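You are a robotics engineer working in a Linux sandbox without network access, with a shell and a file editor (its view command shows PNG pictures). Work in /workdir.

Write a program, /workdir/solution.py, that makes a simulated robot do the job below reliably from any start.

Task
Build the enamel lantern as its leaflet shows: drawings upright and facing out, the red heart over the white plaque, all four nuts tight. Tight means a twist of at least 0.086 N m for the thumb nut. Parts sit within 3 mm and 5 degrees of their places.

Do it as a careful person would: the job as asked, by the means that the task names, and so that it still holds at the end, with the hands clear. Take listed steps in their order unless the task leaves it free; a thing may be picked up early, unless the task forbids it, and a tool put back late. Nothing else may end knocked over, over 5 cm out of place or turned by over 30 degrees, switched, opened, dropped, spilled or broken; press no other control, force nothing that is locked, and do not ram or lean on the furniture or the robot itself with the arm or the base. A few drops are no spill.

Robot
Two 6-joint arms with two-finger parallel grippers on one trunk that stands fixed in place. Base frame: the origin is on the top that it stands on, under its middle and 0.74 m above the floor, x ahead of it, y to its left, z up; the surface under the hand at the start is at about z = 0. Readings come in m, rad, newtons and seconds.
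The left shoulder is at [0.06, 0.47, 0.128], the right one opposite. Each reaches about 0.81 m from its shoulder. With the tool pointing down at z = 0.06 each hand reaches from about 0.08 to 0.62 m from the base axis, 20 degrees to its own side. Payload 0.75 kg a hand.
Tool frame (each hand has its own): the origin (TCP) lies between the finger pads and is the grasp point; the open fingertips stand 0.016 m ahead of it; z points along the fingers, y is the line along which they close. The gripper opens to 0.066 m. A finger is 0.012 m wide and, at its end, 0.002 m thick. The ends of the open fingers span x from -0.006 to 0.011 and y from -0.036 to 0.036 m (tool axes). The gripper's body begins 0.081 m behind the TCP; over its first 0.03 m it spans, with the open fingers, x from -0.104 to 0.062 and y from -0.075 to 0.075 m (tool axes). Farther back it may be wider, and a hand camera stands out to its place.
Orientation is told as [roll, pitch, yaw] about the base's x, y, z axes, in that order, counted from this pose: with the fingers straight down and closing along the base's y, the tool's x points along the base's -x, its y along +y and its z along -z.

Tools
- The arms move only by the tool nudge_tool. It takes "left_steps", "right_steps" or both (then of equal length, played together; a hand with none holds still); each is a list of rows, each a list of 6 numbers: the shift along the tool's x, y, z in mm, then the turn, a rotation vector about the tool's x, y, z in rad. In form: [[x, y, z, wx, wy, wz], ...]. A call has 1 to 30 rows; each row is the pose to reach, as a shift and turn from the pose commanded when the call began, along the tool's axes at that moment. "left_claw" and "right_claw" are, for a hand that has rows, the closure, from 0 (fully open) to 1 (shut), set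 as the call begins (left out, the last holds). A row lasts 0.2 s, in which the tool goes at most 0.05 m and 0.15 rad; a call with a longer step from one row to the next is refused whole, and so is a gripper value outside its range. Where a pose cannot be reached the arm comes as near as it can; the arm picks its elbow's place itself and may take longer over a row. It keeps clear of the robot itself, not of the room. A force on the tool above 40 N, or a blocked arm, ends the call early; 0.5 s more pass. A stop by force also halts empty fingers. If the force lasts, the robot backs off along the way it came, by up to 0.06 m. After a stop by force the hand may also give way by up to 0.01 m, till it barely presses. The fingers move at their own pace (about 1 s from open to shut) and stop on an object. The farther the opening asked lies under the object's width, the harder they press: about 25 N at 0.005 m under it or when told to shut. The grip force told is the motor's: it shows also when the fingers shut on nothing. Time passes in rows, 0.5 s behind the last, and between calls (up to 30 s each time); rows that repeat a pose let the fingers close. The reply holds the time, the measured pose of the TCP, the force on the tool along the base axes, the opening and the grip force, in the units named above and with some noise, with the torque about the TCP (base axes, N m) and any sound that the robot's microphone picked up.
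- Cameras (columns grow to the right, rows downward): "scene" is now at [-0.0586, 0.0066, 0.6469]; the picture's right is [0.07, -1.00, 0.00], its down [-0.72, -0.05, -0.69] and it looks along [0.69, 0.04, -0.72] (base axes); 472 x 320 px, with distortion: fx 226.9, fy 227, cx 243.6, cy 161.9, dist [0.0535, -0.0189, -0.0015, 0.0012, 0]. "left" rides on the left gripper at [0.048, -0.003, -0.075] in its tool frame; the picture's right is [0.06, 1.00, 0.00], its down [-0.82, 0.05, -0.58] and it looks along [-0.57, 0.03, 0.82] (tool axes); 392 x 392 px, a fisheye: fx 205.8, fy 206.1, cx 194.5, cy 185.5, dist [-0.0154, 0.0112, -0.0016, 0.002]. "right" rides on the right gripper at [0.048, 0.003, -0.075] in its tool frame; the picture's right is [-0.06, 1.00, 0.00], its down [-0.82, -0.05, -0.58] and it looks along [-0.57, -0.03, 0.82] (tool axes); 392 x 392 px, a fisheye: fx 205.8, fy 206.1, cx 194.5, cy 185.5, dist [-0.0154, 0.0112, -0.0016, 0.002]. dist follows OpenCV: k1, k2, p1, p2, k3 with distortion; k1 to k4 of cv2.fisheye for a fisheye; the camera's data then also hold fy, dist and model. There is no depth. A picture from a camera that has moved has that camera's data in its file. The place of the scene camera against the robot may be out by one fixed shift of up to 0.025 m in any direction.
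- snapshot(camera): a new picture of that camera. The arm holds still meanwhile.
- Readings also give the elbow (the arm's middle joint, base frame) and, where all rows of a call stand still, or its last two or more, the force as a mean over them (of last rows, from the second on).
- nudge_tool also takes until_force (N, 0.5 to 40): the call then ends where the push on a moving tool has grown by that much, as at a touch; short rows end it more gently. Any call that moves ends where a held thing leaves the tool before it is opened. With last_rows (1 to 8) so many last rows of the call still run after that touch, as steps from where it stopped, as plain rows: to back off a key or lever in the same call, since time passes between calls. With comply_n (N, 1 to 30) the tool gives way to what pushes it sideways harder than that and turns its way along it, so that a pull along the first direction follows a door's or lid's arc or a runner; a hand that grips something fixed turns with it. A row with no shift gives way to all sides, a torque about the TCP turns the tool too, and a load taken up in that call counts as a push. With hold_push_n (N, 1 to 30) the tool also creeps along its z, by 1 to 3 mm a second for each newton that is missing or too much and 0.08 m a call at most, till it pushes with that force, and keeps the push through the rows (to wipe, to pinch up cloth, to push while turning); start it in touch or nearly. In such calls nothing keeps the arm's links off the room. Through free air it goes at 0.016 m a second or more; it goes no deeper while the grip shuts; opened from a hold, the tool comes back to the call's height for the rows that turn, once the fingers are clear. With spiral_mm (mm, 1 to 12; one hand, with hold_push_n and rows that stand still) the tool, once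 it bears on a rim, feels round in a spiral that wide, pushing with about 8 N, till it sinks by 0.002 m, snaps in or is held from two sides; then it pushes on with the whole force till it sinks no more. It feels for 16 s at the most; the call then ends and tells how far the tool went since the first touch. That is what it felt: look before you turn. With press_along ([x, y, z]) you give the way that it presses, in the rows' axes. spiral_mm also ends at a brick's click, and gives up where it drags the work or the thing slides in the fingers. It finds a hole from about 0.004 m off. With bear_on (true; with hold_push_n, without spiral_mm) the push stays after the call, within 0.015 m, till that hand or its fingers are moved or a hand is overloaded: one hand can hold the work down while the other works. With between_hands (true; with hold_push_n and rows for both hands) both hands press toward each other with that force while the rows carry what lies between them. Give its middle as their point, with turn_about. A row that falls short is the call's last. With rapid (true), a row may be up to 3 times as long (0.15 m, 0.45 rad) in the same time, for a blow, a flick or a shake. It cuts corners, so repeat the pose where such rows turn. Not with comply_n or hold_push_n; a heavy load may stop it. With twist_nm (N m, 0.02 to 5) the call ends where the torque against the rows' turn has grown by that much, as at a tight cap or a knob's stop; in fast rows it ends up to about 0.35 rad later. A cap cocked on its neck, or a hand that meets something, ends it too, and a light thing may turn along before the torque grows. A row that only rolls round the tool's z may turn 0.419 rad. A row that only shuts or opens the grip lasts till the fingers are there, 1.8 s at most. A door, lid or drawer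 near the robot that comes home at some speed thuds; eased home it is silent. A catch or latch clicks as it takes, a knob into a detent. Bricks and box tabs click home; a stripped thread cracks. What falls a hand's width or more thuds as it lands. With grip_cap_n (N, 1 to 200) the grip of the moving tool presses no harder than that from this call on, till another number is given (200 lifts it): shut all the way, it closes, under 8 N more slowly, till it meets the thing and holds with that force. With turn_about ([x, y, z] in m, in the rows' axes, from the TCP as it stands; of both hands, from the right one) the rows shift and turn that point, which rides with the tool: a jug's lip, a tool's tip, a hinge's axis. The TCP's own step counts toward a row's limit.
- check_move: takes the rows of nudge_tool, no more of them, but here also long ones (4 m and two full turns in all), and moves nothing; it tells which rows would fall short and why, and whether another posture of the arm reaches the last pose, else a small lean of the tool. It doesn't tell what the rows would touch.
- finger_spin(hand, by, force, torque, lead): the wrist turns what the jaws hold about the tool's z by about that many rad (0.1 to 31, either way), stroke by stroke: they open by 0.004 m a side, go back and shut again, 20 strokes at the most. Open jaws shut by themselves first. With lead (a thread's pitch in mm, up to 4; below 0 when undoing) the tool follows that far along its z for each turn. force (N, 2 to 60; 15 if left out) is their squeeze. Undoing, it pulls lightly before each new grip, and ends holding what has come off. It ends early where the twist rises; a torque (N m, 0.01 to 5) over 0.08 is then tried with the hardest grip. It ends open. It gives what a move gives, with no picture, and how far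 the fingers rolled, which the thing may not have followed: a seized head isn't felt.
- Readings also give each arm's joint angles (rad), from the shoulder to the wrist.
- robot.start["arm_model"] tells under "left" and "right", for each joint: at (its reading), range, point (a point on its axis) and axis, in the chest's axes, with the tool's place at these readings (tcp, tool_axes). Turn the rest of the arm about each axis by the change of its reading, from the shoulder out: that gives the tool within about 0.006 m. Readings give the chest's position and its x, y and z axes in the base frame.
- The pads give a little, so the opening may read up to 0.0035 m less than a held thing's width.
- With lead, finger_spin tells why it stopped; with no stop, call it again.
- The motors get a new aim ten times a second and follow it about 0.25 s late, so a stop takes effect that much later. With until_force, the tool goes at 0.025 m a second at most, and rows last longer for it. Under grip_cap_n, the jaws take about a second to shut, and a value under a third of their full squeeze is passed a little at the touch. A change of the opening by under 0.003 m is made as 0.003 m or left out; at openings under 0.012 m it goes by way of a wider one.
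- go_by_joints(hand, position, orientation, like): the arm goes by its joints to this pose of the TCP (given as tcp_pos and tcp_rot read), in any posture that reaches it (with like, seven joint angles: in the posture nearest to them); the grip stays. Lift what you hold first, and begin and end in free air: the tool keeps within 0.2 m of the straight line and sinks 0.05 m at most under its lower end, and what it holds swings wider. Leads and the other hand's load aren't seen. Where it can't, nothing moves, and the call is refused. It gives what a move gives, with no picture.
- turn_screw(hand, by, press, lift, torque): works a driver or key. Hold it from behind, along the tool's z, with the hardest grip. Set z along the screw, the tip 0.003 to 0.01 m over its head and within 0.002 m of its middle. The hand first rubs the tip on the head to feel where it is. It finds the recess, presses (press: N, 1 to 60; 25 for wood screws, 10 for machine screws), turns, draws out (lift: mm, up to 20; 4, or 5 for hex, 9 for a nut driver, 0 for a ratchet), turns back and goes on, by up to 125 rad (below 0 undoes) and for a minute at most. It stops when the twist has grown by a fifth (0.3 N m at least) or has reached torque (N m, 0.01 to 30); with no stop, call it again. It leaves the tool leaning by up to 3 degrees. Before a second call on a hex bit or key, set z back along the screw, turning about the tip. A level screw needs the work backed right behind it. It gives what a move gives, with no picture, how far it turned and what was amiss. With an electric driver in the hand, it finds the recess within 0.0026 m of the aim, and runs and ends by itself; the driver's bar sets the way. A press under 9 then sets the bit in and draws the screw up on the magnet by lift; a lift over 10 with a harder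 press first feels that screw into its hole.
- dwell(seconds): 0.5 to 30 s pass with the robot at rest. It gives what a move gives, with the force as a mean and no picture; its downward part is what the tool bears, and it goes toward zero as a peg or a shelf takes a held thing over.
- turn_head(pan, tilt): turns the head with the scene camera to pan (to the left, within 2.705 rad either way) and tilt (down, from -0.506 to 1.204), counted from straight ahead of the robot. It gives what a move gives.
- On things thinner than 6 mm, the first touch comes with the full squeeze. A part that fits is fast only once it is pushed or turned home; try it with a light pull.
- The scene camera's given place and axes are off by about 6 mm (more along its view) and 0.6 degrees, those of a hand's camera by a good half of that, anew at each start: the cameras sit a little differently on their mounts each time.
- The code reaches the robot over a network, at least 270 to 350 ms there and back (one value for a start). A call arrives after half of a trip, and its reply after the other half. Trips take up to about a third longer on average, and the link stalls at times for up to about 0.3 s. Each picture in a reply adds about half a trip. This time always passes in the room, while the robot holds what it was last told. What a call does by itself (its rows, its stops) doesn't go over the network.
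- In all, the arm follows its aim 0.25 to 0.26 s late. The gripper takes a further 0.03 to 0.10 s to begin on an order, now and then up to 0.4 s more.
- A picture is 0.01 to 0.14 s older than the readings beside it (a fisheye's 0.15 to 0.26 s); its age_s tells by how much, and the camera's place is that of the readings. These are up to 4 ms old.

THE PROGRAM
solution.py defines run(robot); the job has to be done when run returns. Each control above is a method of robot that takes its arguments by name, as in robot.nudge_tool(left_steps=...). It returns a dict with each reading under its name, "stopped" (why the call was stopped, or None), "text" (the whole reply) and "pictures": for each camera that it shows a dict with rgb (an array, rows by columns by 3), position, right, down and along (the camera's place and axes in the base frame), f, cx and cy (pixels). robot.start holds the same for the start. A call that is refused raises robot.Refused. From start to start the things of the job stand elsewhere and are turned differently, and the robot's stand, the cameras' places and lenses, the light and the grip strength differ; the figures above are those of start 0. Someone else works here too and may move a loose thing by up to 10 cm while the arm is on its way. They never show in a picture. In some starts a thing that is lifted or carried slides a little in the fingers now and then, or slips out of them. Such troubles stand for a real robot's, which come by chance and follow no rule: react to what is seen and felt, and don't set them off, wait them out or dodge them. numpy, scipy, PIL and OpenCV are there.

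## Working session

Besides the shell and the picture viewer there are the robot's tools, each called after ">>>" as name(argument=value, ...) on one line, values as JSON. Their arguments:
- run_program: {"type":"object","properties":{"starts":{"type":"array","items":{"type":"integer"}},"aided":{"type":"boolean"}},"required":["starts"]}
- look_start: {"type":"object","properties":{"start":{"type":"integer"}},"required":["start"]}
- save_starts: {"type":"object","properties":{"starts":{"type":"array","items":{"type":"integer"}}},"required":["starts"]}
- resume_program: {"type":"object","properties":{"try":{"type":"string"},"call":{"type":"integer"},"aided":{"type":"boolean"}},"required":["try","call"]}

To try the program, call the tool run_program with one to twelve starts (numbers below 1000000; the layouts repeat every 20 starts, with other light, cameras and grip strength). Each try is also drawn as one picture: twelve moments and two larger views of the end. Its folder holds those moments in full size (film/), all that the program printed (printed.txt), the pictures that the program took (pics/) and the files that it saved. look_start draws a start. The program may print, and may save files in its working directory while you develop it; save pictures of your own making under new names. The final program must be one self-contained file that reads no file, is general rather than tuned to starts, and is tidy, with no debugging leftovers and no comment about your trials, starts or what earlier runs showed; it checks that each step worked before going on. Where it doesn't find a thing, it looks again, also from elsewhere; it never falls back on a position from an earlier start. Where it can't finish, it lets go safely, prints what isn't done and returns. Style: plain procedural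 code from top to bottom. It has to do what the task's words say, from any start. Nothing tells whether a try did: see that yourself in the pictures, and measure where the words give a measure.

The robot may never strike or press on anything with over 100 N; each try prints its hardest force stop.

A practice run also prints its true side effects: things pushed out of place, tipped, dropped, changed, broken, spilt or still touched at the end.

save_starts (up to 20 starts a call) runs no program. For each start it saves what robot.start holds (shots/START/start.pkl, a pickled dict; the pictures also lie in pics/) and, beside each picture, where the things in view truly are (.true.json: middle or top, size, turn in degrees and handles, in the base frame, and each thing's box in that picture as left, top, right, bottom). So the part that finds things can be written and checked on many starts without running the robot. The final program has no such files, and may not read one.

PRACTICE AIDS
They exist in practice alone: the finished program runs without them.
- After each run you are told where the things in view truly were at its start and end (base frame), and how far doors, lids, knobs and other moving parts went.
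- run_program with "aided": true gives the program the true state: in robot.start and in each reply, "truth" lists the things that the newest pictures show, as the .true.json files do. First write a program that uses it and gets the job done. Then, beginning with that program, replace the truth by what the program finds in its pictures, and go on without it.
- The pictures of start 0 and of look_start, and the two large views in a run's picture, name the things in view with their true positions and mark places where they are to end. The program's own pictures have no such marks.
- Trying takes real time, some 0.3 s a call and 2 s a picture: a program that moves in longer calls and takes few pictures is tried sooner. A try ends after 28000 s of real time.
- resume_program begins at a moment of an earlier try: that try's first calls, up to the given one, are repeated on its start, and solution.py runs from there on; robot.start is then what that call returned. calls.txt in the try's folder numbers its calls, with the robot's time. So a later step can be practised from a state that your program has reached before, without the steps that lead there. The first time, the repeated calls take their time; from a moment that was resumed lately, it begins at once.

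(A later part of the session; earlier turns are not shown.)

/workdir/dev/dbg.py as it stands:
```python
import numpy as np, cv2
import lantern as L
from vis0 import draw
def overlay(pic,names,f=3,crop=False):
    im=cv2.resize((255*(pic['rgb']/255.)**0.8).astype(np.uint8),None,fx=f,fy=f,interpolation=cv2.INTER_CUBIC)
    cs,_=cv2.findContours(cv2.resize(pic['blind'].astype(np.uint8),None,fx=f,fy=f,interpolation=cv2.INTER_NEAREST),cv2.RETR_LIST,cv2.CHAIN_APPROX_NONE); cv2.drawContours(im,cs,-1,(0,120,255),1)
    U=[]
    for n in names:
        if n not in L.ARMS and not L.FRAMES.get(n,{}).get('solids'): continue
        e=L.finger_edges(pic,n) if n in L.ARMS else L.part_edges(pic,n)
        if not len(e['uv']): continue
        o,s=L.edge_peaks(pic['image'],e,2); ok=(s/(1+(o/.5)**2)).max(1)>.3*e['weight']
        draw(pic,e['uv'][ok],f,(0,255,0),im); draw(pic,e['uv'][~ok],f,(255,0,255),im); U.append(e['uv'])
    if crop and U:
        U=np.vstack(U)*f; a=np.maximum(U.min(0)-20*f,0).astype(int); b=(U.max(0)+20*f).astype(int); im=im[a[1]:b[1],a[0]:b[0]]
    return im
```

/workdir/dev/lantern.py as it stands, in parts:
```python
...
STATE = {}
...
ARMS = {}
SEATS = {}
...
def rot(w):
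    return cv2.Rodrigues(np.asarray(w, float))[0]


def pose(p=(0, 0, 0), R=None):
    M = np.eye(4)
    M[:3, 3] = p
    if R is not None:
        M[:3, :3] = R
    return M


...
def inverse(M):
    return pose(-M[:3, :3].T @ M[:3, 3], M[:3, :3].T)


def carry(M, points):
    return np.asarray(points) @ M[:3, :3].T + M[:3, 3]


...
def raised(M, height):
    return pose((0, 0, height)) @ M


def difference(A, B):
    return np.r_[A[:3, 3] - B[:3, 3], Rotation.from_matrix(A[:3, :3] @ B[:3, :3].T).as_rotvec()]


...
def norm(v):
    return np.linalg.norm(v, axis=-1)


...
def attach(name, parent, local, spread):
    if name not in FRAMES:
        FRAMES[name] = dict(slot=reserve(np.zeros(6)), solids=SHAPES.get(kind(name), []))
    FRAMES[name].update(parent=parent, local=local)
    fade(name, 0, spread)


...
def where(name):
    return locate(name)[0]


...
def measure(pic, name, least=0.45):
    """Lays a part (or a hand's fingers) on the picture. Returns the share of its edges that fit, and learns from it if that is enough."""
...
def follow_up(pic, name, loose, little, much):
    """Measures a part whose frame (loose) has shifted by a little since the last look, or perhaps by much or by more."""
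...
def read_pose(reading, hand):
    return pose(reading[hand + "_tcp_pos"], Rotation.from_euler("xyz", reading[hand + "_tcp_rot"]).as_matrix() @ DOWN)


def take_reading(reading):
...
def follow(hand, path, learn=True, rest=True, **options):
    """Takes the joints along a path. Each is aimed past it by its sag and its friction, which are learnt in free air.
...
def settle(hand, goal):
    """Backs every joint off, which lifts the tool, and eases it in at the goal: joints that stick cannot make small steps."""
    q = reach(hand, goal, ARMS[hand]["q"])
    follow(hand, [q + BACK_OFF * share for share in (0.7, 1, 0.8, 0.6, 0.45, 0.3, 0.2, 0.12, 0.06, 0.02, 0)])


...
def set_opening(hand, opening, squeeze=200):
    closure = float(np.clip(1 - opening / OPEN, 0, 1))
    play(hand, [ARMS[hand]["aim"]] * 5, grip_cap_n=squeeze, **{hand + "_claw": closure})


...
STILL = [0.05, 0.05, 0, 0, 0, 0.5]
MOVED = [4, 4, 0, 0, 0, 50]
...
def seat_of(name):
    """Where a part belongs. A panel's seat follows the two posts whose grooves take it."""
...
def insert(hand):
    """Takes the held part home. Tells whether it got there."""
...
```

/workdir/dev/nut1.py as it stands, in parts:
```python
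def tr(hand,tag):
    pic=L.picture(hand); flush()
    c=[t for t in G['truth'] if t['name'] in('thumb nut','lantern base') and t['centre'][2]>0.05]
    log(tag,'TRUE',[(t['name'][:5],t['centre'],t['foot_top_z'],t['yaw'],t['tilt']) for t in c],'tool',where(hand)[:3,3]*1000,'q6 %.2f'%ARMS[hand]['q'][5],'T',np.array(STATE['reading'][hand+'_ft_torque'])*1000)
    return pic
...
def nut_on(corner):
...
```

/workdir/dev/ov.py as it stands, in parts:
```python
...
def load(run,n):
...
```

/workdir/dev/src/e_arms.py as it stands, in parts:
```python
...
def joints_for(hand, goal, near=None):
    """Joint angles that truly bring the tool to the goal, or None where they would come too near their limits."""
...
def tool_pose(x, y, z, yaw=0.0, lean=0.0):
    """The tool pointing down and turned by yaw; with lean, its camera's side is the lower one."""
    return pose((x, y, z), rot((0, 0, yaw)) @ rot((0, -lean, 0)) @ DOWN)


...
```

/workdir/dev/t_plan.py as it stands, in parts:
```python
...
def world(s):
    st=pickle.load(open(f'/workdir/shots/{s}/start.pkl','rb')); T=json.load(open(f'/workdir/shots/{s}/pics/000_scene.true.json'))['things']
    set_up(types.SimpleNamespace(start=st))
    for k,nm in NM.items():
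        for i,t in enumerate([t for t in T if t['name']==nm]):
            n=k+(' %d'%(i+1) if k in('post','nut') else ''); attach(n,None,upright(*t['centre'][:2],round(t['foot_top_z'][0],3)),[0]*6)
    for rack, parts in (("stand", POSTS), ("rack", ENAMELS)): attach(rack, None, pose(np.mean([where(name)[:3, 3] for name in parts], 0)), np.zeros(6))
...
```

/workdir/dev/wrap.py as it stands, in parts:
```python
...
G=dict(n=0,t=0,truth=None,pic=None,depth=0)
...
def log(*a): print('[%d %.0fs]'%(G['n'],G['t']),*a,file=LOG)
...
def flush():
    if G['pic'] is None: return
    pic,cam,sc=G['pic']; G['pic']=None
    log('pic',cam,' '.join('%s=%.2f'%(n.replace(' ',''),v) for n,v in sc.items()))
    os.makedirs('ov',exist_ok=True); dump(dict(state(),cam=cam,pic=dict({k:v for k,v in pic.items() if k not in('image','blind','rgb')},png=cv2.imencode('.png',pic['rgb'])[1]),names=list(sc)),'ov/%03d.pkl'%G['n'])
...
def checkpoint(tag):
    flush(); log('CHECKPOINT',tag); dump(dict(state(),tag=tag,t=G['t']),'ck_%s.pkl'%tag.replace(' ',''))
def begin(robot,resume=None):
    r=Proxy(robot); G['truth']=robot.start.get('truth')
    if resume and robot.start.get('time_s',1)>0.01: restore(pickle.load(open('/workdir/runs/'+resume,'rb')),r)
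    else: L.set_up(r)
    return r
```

```bash
cd /workdir; ls -l --time-style=full-iso runs/029_start8/ov | awk 'NR>1{print substr($7,1,8),$9}' | sed -n '1p;5p;10p;20p;25p;30p;$p'; ls -l --time-style=full-iso runs/028_start8/ov | awk 'NR>1{print substr($7,1,8),$9}' | sed -n '1p;$p'; cat > solution.py <<'E'
import sys; sys.path.insert(0,'/workdir/dev')
from wrap import *
from lantern import *
exec(open('/workdir/dev/nut1.py').read())
def roll(hand,angle,step=0.4,**o):
    n=int(abs(angle)/step)+1; rows=[[0,0,0,0,0,angle*k/n] for k in range(1,n+1)]
    r=STATE['robot'].nudge_tool(**{hand+'_steps':rows},**o); take_reading(r); a=ARMS[hand]
    a['aim']=read_pose(r,hand) if r['stopped'] else a['aim']@pose(R=rot((0,0,angle)))
    return r['stopped']
def run(robot):
    r=begin(robot,'027_start8/ck_nuts.pkl')
    try:
        hand,name=nut_on(3); arm=ARMS[hand]
        roll(hand,5.4,twist_nm=0.1); tr(hand,'rolled')
        L.follow(hand,[arm['q']],learn=False); set_opening(hand,0.032)
        attach(name,'base',raised(SEATS[name],0.004),[.3,.3,1,0,0,0]); arm['held']=None
        for k in range(6):
            roll(hand,arm['q'][5]-2.7)
            if k in(0,5):
                pic=tr(hand,'open'); follow_up(pic,'base','base',STILL,MOVED); measure(pic,'frame'); measure(pic,name)
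                M=where(hand); M[:3,3]=carry(seat_of(name),(0,0,0.0185)); L.settle(hand,M)
            set_opening(hand,0)
            if k<5: roll(hand,5.5,twist_nm=0.05+0.01*k); tr(hand,'stroke'); set_opening(hand,0.032)
        roll(hand,3.6,twist_nm=0.08); tr(hand,'stroke'); checkpoint('near')
        for k in range(22):
            roll(hand,0.08); tr(hand,'tight'); log('defl',difference(inverse(arm['aim'])@read_pose(STATE['reading'],hand),np.eye(4))*1000)
            if abs([t for t in G['truth'] if t['name']=='lantern base'][0]['yaw']+90)>12: break
        set_opening(hand,0.05); tr(hand,'end')
    except Exception: log(traceback.format_exc())
    flush()
E
```

```text
10:31:23 188.pkl
10:31:54 198.pkl
10:33:14 207.pkl
10:38:34 235.pkl
10:42:00 249.pkl
10:43:02 264.pkl
10:43:34 292.pkl
10:22:40 188.pkl
10:29:27 222.pkl
```

>>> resume_program(try="027_start8", call=183, aided=true)

```text
start 8: the program ran to its end; ended at 582 s after 110 calls; force stops 0; side effects: none; picture: runs/030_start8/film.png
truly, at the start (base frame, m): lantern base middle [0.237, -0.045, 0.057], turned -89.0 degrees; candle cup middle [0.255, 0.08, 0.011], turned 91.0 degrees; tea light middle [0.238, 0.189, 0.015], turned 11.0 degrees; grooved post middle [0.345, 0.071, 0.058], turned -89.0 degrees; grooved post middle [0.345, 0.131, 0.058], turned -89.0 degrees; grooved post middle [0.344, 0.191, 0.058], turned -89.0 degrees; grooved post middle [0.343, 0.251, 0.058], turned -89.0 degrees; red heart panel middle [0.358, -0.284, 0.045], turned -89.0 degrees; yellow star panel middle [0.291, -0.184, 0.045], turned -89.0 degrees; green leaf panel middle [0.292, -0.284, 0.045], turned -89.0 degrees; blue flower panel middle [0.357, -0.184, 0.045], turned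 -89.0 degrees; top frame middle [0.189, -0.231, 0.019], turned -89.0 degrees; copper dome middle [0.162, 0.351, 0.018], turned -40.0 degrees; thumb nut middle [0.17, 0.069, 0.014], turned 91.0 degrees; thumb nut middle [0.17, 0.129, 0.014], turned 91.0 degrees; thumb nut middle [0.286, 0.17, 0.014], turned 158.0 degrees
truly, at the end (base frame, m): lantern base middle [0.233, -0.039, 0.057], turned -92.0 degrees; candle cup middle [0.255, 0.08, 0.011], turned 91.0 degrees; tea light middle [0.238, 0.189, 0.015], turned 11.0 degrees; grooved post middle [0.193, 0.003, 0.056], turned -92.0 degrees; grooved post middle [0.275, 0.0, 0.057], turned -92.0 degrees; grooved post middle [0.19, -0.079, 0.057], turned 178.0 degrees; grooved post middle [0.272, -0.082, 0.057], turned 178.0 degrees; red heart panel middle [0.357, -0.284, 0.045], turned -89.0 degrees; yellow star panel middle [0.29, -0.184, 0.045], turned -89.0 degrees; green leaf panel middle [0.291, -0.284, 0.045], turned -89.0 degrees; blue flower panel middle [0.356, -0.184, 0.045], turned -89.0 degrees; top frame middle [0.233, -0.04, 0.098], turned -93.0 degrees; copper dome middle [0.162, 0.351, 0.018], turned -40.0 degrees; thumb nut middle [0.193, 0.003, 0.11], turned -168.0 degrees; thumb nut middle [0.17, 0.129, 0.014], turned 91.0 degrees; thumb nut middle [0.286, 0.171, 0.014], turned 158.0 degrees
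```

```bash
cd /workdir; sed -E "s/ +/ /g; s/\[ /[/g; s/\[0.006, 0.109\], //; s/TRUE |'lante', |'thumb', //g" runs/030_start8/log.txt | grep -v "pic " | sed -n '/dipped/,$p' | cut -c1-200 | awk '/defl/{printf " defl %s\n",$NF;next}{printf "\n%s",$0}' | grep -v '^$'
```

```text
[209 452s] dipped [-0.2 1.5 5.9 24. 2.9 24. ]
[210 452s] dipped [([0.235, -0.041, 0.057], -91.0, 0), ([0.194, 0.001, 0.115], [0.107, 0.123], -152.0, 0)] tool [199.1 1.3 125.9] q6 2.60 T [70. -30. -10.]
[212 458s] rolled [([0.235, -0.041, 0.057], -91.0, 0), ([0.194, 0.001, 0.114], [0.106, 0.123], -100.0, 0)] tool [199.1 1.4 125.4] q6 -2.79 T [30. -40. 70.]
[213 460s] run l 1 at [199.1 1.3 125.4] miss [-0. -0.1 -0. ] dq [0.1 0.4 -0.7 -0.1 0.4 -1.9] F [-0.2 -1.5 -2.2] op 18.5
[216 465s] open [([0.236, -0.04, 0.057], -91.0, 0), ([0.196, 0.002, 0.114], [0.106, 0.123], -101.0, 0)] tool [199.3 1.3 125.6] q6 2.69 T [-90. -10. -110.]
[217 470s] settle l 11 at [201.3 2.9 120.3] miss [1.2 1.1 -0.6] dq [-1.9 -1.2 3.8 -2.7 -1.4 -4.3] F [0.8 -2.8 0.8] op 31.5
[220 477s] stroke [([0.235, -0.039, 0.057], -92.0, 0), ([0.195, 0.003, 0.114], [0.106, 0.122], -54.0, 0)] tool [200.6 3.1 120.6] q6 -2.79 T [-70. -30. 100.]
[225 491s] stroke [([0.234, -0.04, 0.057], -91.0, 0), ([0.194, 0.002, 0.113], [0.105, 0.121], -8.0, 0)] tool [199.8 1.6 121.1] q6 -2.79 T [50. -110. 40.]
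[230 503s] stroke [([0.235, -0.04, 0.057], -91.0, 0), ([0.195, 0.002, 0.112], [0.104, 0.121], 38.0, 0)] tool [199.7 2.2 121.1] q6 -2.79 T [-80. -50. 70.]
[235 518s] stroke [([0.235, -0.04, 0.057], -91.0, 0), ([0.195, 0.002, 0.112], [0.103, 0.12], 83.0, 0)] tool [200.2 2. 121.3] q6 -2.80 T [20. -70. 80.]
[240 531s] stroke [([0.234, -0.04, 0.057], -91.0, 0), ([0.194, 0.002, 0.111], [0.103, 0.119], 130.0, 0)] tool [200.1 1.7 121.4] q6 -2.80 T [40. -60. 70.]
[243 537s] open [([0.234, -0.04, 0.057], -91.0, 0), ([0.194, 0.002, 0.111], [0.103, 0.119], 130.0, 0)] tool [199.9 1.8 121.8] q6 2.68 T [-70. -40. -50.]
[244 541s] settle l 11 at [198.6 2.9 120.6] miss [-0.3 0.5 -0.3] dq [-0.7 1.4 -1.2 2.3 4.2 -1.1] F [-0.5 3.9 -2. ] op 31.8
[247 547s] stroke [([0.233, -0.041, 0.057], -91.0, 0), ([0.193, 0.001, 0.11], [0.102, 0.119], -77.0, 0)] tool [198.4 2.2 120.2] q6 -0.90 T [80. -90. 60.]
[247 547s] CHECKPOINT near
[249 548s] tight [([0.233, -0.041, 0.057], -91.0, 0), ([0.193, 0.001, 0.11], [0.102, 0.119], -82.0, 0)] tool [198.4 2.2 120.2] q6 -0.98 T [30. -20. 80.] defl -11.5]
[251 550s] tight [([0.233, -0.041, 0.057], -91.0, 0), ([0.193, 0.001, 0.11], [0.102, 0.119], -86.0, 0)] tool [198.4 2.2 120.2] q6 -1.06 T [0. -80. 80.] defl -11.4]
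[253 551s] tight [([0.233, -0.041, 0.057], -91.0, 0), ([0.193, 0.001, 0.11], [0.102, 0.119], -91.0, 0)] tool [198.5 2.1 120.2] q6 -1.15 T [130. 0. 80.] defl -10.4]
[255 553s] tight [([0.233, -0.041, 0.057], -91.0, 0), ([0.193, 0.001, 0.11], [0.102, 0.119], -96.0, 0)] tool [198.6 2.1 120.2] q6 -1.23 T [110. -30. 40.] defl -7.3]
[257 554s] tight [([0.233, -0.041, 0.057], -91.0, 0), ([0.193, 0.001, 0.11], [0.102, 0.119], -100.0, 0)] tool [198.6 2. 120.2] q6 -1.31 T [90. -90. 60.] defl -10.3]
[259 556s] tight [([0.233, -0.041, 0.057], -91.0, 0), ([0.193, 0.001, 0.11], [0.102, 0.119], -105.0, 0)] tool [198.6 2. 120.2] q6 -1.39 T [80. -40. 70.] defl -6.3]
[261 557s] tight [([0.233, -0.041, 0.057], -91.0, 0), ([0.193, 0.001, 0.11], [0.102, 0.119], -110.0, 0)] tool [198.6 2. 120.2] q6 -1.47 T [40. -60. 80.] defl -7.3]
[263 558s] tight [([0.233, -0.041, 0.057], -91.0, 0), ([0.193, 0.001, 0.11], [0.102, 0.119], -114.0, 0)] tool [198.7 2. 120.2] q6 -1.55 T [40. -60. 80.] defl -11.4]
[265 560s] tight [([0.233, -0.041, 0.057], -91.0, 0), ([0.193, 0.001, 0.11], [0.102, 0.119], -119.0, 0)] tool [198.7 2. 120.2] q6 -1.63 T [60. -20. 70.] defl -7.5]
[267 561s] tight [([0.233, -0.041, 0.057], -91.0, 0), ([0.193, 0.001, 0.11], [0.102, 0.119], -124.0, 0)] tool [198.7 2. 120.2] q6 -1.71 T [70. -50. 80.] defl -10.5]
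[269 563s] tight [([0.233, -0.04, 0.057], -91.0, 0), ([0.193, 0.001, 0.11], [0.102, 0.119], -128.0, 0)] tool [198.7 2. 120.2] q6 -1.78 T [120. -60. 80.] defl -12.6]
[271 564s] tight [([0.233, -0.04, 0.057], -91.0, 0), ([0.193, 0.001, 0.11], [0.102, 0.119], -133.0, 0)] tool [198.7 2. 120.2] q6 -1.87 T [50. -60. 70.] defl -8.7]
[273 566s] tight [([0.233, -0.04, 0.057], -91.0, 0), ([0.193, 0.001, 0.11], [0.102, 0.119], -137.0, 0)] tool [198.7 2. 120.2] q6 -1.94 T [40. -100. 70.] defl -11.6]
[275 567s] tight [([0.233, -0.04, 0.057], -91.0, 0), ([0.193, 0.001, 0.11], [0.102, 0.119], -142.0, 0)] tool [198.8 2.1 120.2] q6 -2.03 T [30. -80. 80.] defl -7.7]
[277 568s] tight [([0.233, -0.04, 0.057], -91.0, 0), ([0.193, 0.001, 0.11], [0.102, 0.119], -146.0, 0)] tool [198.8 2. 120.2] q6 -2.10 T [100. -50. 130.] defl -13.9]
[279 570s] tight [([0.233, -0.04, 0.057], -91.0, 0), ([0.193, 0.001, 0.11], [0.102, 0.118], -151.0, 0)] tool [198.8 2.1 120.2] q6 -2.18 T [110. -100. 120.] defl ]
[281 571s] tight [([0.233, -0.04, 0.057], -91.0, 0), ([0.193, 0.001, 0.11], [0.102, 0.118], -155.0, 0)] tool [198.7 2. 120.2] q6 -2.26 T [90. -80. 80.] defl -15.1]
[283 573s] tight [([0.233, -0.04, 0.057], -91.0, 0), ([0.193, 0.002, 0.11], [0.102, 0.118], -160.0, 0)] tool [198.7 2.1 120.2] q6 -2.35 T [40. -30. 180.] defl -11.2]
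[285 574s] tight [([0.233, -0.04, 0.057], -91.0, 0), ([0.193, 0.002, 0.11], [0.102, 0.118], -164.0, 0)] tool [198.7 2.1 120.2] q6 -2.42 T [50. 30. 200.] defl -12.2]
[287 576s] tight [([0.233, -0.04, 0.057], -91.0, 0), ([0.193, 0.002, 0.11], [0.102, 0.118], -167.0, 0)] tool [198.9 2.1 120.2] q6 -2.50 T [0. -80. 250.] defl -14.3]
[289 577s] tight [([0.233, -0.04, 0.057], -92.0, 0), ([0.193, 0.003, 0.11], [0.102, 0.118], -167.0, 0)] tool [199.4 2.2 120.2] q6 -2.59 T [30. -50. 210.] defl -12.3]
[291 578s] tight [([0.233, -0.039, 0.057], -92.0, 0), ([0.193, 0.003, 0.11], [0.102, 0.118], -168.0, 0)] tool [199.8 2. 120.2] q6 -2.66 T [40. -50. 160.] defl -15.3]
[293 581s] end [([0.233, -0.039, 0.057], -92.0, 0), ([0.193, 0.003, 0.11], [0.102, 0.118], -168.0, 0)] tool [199.5 3.1 120.5] q6 -2.67 T [-80. 0. 40.]
```

```bash
cd /workdir/tmp; cat > t.py <<'E'
import sys; sys.path.insert(0,'/workdir/dev')
from t_plan import *
world(0)
for z in (0.02,0.065,0.125,0.15,0.17,0.2):
    r=0.5
    while joints_for('left',tool_pose(0.06+r*0.6,0.47-r*0.8,z,-0.9)) is not None: r+=0.002
    print(z,round(r,3),end='; ')
print()
for s in range(20):
    world(s); B=where('base'); out=[]
    for x,y in CORNERS:
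        p=carry(B,(x*MM,y*MM,0))[:2]; out.append('%.0f/%.0f'%(1000*norm(p-ARMS['left']['points'][0,:2]),1000*norm(p-ARMS['right']['points'][0,:2])))
    print(s,(B[:2,3]*1000).round(),ARMS['left']['points'][0,:2],' '.join(out),'| posts','%.0f'%max(1000*norm(where(n)[:2,3]-ARMS['left']['points'][0,:2]) for n in POSTS),'panels','%.0f'%max(1000*norm(where(n)[:2,3]-ARMS['right']['points'][0,:2]) for n in ENAMELS),'near nut r %.0f'%min(1000*norm(where(n)[:2,3]-ARMS['right']['points'][0,:2]) for n in NUTS if n in FRAMES))
E
python t.py
```

```text
0.02 0.596; 0.065 0.588; 0.125 0.57; 0.15 0.562; 0.17 0.552; 0.2 0.538; 
0 [330.  10.] [0.06 0.47] 590/538 551/495 522/607 478/569 | posts 513 panels 517 near nut r 629
1 [330. -40.] [0.06 0.47] 633/498 597/451 563/564 522/523 | posts 548 panels 485 near nut r 582
2 [243. -37.] [0.06 0.47] 592/451 566/417 517/524 487/495 | posts 491 panels 419 near nut r 562
3 [288.  -7.] [0.06 0.47] 584/500 551/462 512/571 474/538 | posts 490 panels 481 near nut r 597
4 [230. -40.] [0.06 0.47] 590/442 566/410 514/516 487/488 | posts 484 panels 409 near nut r 555
5 [234.   3.] [0.06 0.47] 552/483 525/452 477/557 446/531 | posts 448 panels 448 near nut r 596
6 [339. -51.] [0.06 0.47] 647/495 610/447 577/560 536/518 | posts 567 panels 481 near nut r 577
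7 [341. -42.] [0.06 0.47] 640/503 603/455 570/569 528/527 | posts 557 panels 493 near nut r 584
8 [237. -45.] [0.06 0.47] 597/442 572/407 522/514 493/485 | posts 490 panels 412 near nut r 550
9 [180.  10.] [0.06 0.47] 526/468 507/446 449/545 426/527 | posts 415 panels 416 near nut r 598
10 [230. -40.] [0.06 0.47] 590/443 566/410 514/516 486/488 | posts 484 panels 409 near nut r 555
11 [330. -40.] [0.06 0.47] 633/498 597/451 563/564 522/524 | posts 548 panels 485 near nut r 582
12 [230. -40.] [0.06 0.47] 590/442 566/410 514/516 487/488 | posts 484 panels 409 near nut r 555
13 [192.  -1.] [0.06 0.47] 541/462 520/437 464/538 440/518 | posts 434 panels 409 near nut r 590
14 [289.  -6.] [0.06 0.47] 583/502 550/463 512/573 474/539 | posts 495 panels 475 near nut r 601
15 [230. -40.] [0.06 0.47] 590/443 566/410 514/516 486/488 | posts 484 panels 409 near nut r 555
16 [280.  10.] [0.06 0.47] 565/511 532/474 494/583 456/551 | posts 478 panels 480 near nut r 615
17 [330. -40.] [0.06 0.47] 633/498 597/451 563/564 522/524 | posts 548 panels 485 near nut r 582
18 [230.  10.] [0.06 0.47] 544/487 517/457 469/562 439/537 | posts 444 panels 446 near nut r 604
19 [330. -40.] [0.06 0.47] 633/498 597/452 563/565 522/524 | posts 548 panels 485 near nut r 583
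```

```bash
cd /workdir/tmp; cat > t.py <<'E'
import json,glob
for s in range(20):
    T={}
    for f in glob.glob(f'/workdir/shots/{s}/pics/*.true.json'):
        for t in json.load(open(f))['things']: T[(t['name'],tuple(t['centre']))]=t
    T=list(T.values()); b=[t for t in T if t['name']=='lantern base'][0]['centre']
    print(s,b[:2],' '.join('%s(%d,%d,z%d%s)'%(t['name'].split()[-1][:3],1000*(t['centre'][0]-b[0]),1000*(t['centre'][1]-b[1]),1000*t['foot_top_z'][0],',T%d'%t['tilt'] if t['tilt'] else '') for t in T if t['name'] in('thumb nut','copper dome','candle cup','tea light')))
E
python t.py; cd ..; python dev/t_plan.py "[6,7]"
```

```text
0 [0.33, 0.01] cup(19,125,z6) lig(24,205,z6) dom(19,290,z6) nut(-65,115,z6) nut(-65,175,z6) nut(-65,235,z6)
1 [0.33, -0.04] cup(36,112,z6) lig(24,205,z6) dom(-82,392,z0) nut(-65,114,z6) nut(-65,175,z6) nut(-65,235,z6)
2 [0.243, -0.037] cup(21,125,z6) lig(-2,205,z6) dom(-10,307,z6) nut(-64,115,z6) nut(-64,176,z6) nut(-63,236,z6)
3 [0.288, -0.007] cup(21,107,z6) lig(22,177,z6) dom(125,419,z0) nut(-68,112,z6) nut(-71,172,z6) nut(-64,241,z6)
4 [0.23, -0.04] cup(19,105,z6) lig(3,175,z6) dom(18,363,z-2,T7) nut(-65,114,z6) nut(23,260,z6) nut(-65,235,z6)
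5 [0.234, 0.003] cup(16,125,z6) lig(38,204,z6) dom(114,397,z0) nut(-68,113,z6) nut(-70,173,z6) nut(-21,211,z6)
6 [0.339, -0.051] cup(22,124,z6) lig(11,221,z6) dom(22,390,z0) nut(-62,115,z6) nut(-60,176,z6) nut(-59,236,z6)
7 [0.341, -0.042] cup(19,125,z6) lig(41,225,z6) dom(-96,393,z0) nut(-65,114,z6) nut(-14,185,z6) nut(-66,235,z6)
8 [0.237, -0.045] cup(18,125,z6) lig(1,234,z6) dom(-74,395,z0) nut(-66,114,z6) nut(-66,174,z6) nut(48,215,z6)
9 [0.18, 0.01] cup(38,130,z6) lig(24,205,z6) dom(124,385,z0) nut(-64,115,z6) nut(-64,175,z6) nut(-64,235,z6)
10 [0.23, -0.04] cup(36,119,z6) lig(24,205,z6) dom(-19,348,z-2,T10) nut(-65,114,z6) nut(-85,242,z6) nut(23,255,z6)
11 [0.33, -0.04] cup(26,131,z6) lig(19,241,z6) dom(82,389,z0) nut(-65,114,z6) nut(-65,175,z6) nut(-65,235,z6)
12 [0.23, -0.04] cup(-2,119,z6) lig(9,201,z6) dom(-77,388,z0) nut(-65,114,z6) nut(17,258,z6) nut(-65,235,z6)
13 [0.192, -0.001] cup(13,110,z6) lig(14,174,z6) dom(26,290,z6) nut(-62,117,z6) nut(-61,177,z6) nut(-59,237,z6)
14 [0.289, -0.006] cup(2,102,z6) lig(-8,218,z6) dom(-110,300,z6) nut(-65,114,z6) nut(-65,174,z6) nut(43,178,z6)
15 [0.23, -0.04] cup(37,123,z6) lig(24,205,z6) dom(6,329,z6) nut(-65,114,z6) nut(-60,244,z6) nut(35,256,z6)
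16 [0.28, 0.01] cup(19,125,z6) lig(7,213,z6) dom(-29,351,z-2,T9) nut(-65,115,z6) nut(52,266,z6) nut(-65,235,z6)
17 [0.33, -0.04] cup(19,125,z6) lig(35,209,z6) dom(117,386,z0) nut(-65,114,z6) nut(-65,175,z6) nut(-65,235,z6)
18 [0.23, 0.01] cup(-1,98,z6) lig(32,230,z6) dom(-98,327,z-3,T10) nut(-65,115,z6) nut(-65,175,z6) nut(32,163,z6)
19 [0.33, -0.04] cup(19,125,z6) lig(31,211,z6) dom(9,357,z-2,T8) nut(-65,114,z6) nut(-16,190,z6) nut(-65,235,z6)
6 [ 0.34 -0.05] 12s cu:NONE li:NONE po:l0.6/0/-90 po:l0.5/0/-90 po:l0.5/0/-90 po:l0.5/-90/-90 ye:r0.4/-90/0 re:r0.4/90/90 bl:r0.4/90/-0 gr:r0.4/-90/90 fr:r0.0/90/90 nu:r0.0/-45/60 nu:NONE nu:l0.0/-45/-60 do:l0.2/-30/-60
7 [ 0.34 -0.04] 12s cu:NONE li:l0.2/-45/-90 po:l0.6/0/-90 po:l0.5/0/-90 po:l0.5/0/-90 po:l0.5/-90/-90 ye:r0.4/90/180 re:r0.4/90/90 bl:r0.4/90/-0 gr:r0.4/-90/90 fr:r0.0/90/90 nu:r0.0/75/60 nu:NONE nu:l0.0/-45/-60 do:l0.2/-30/-60
```

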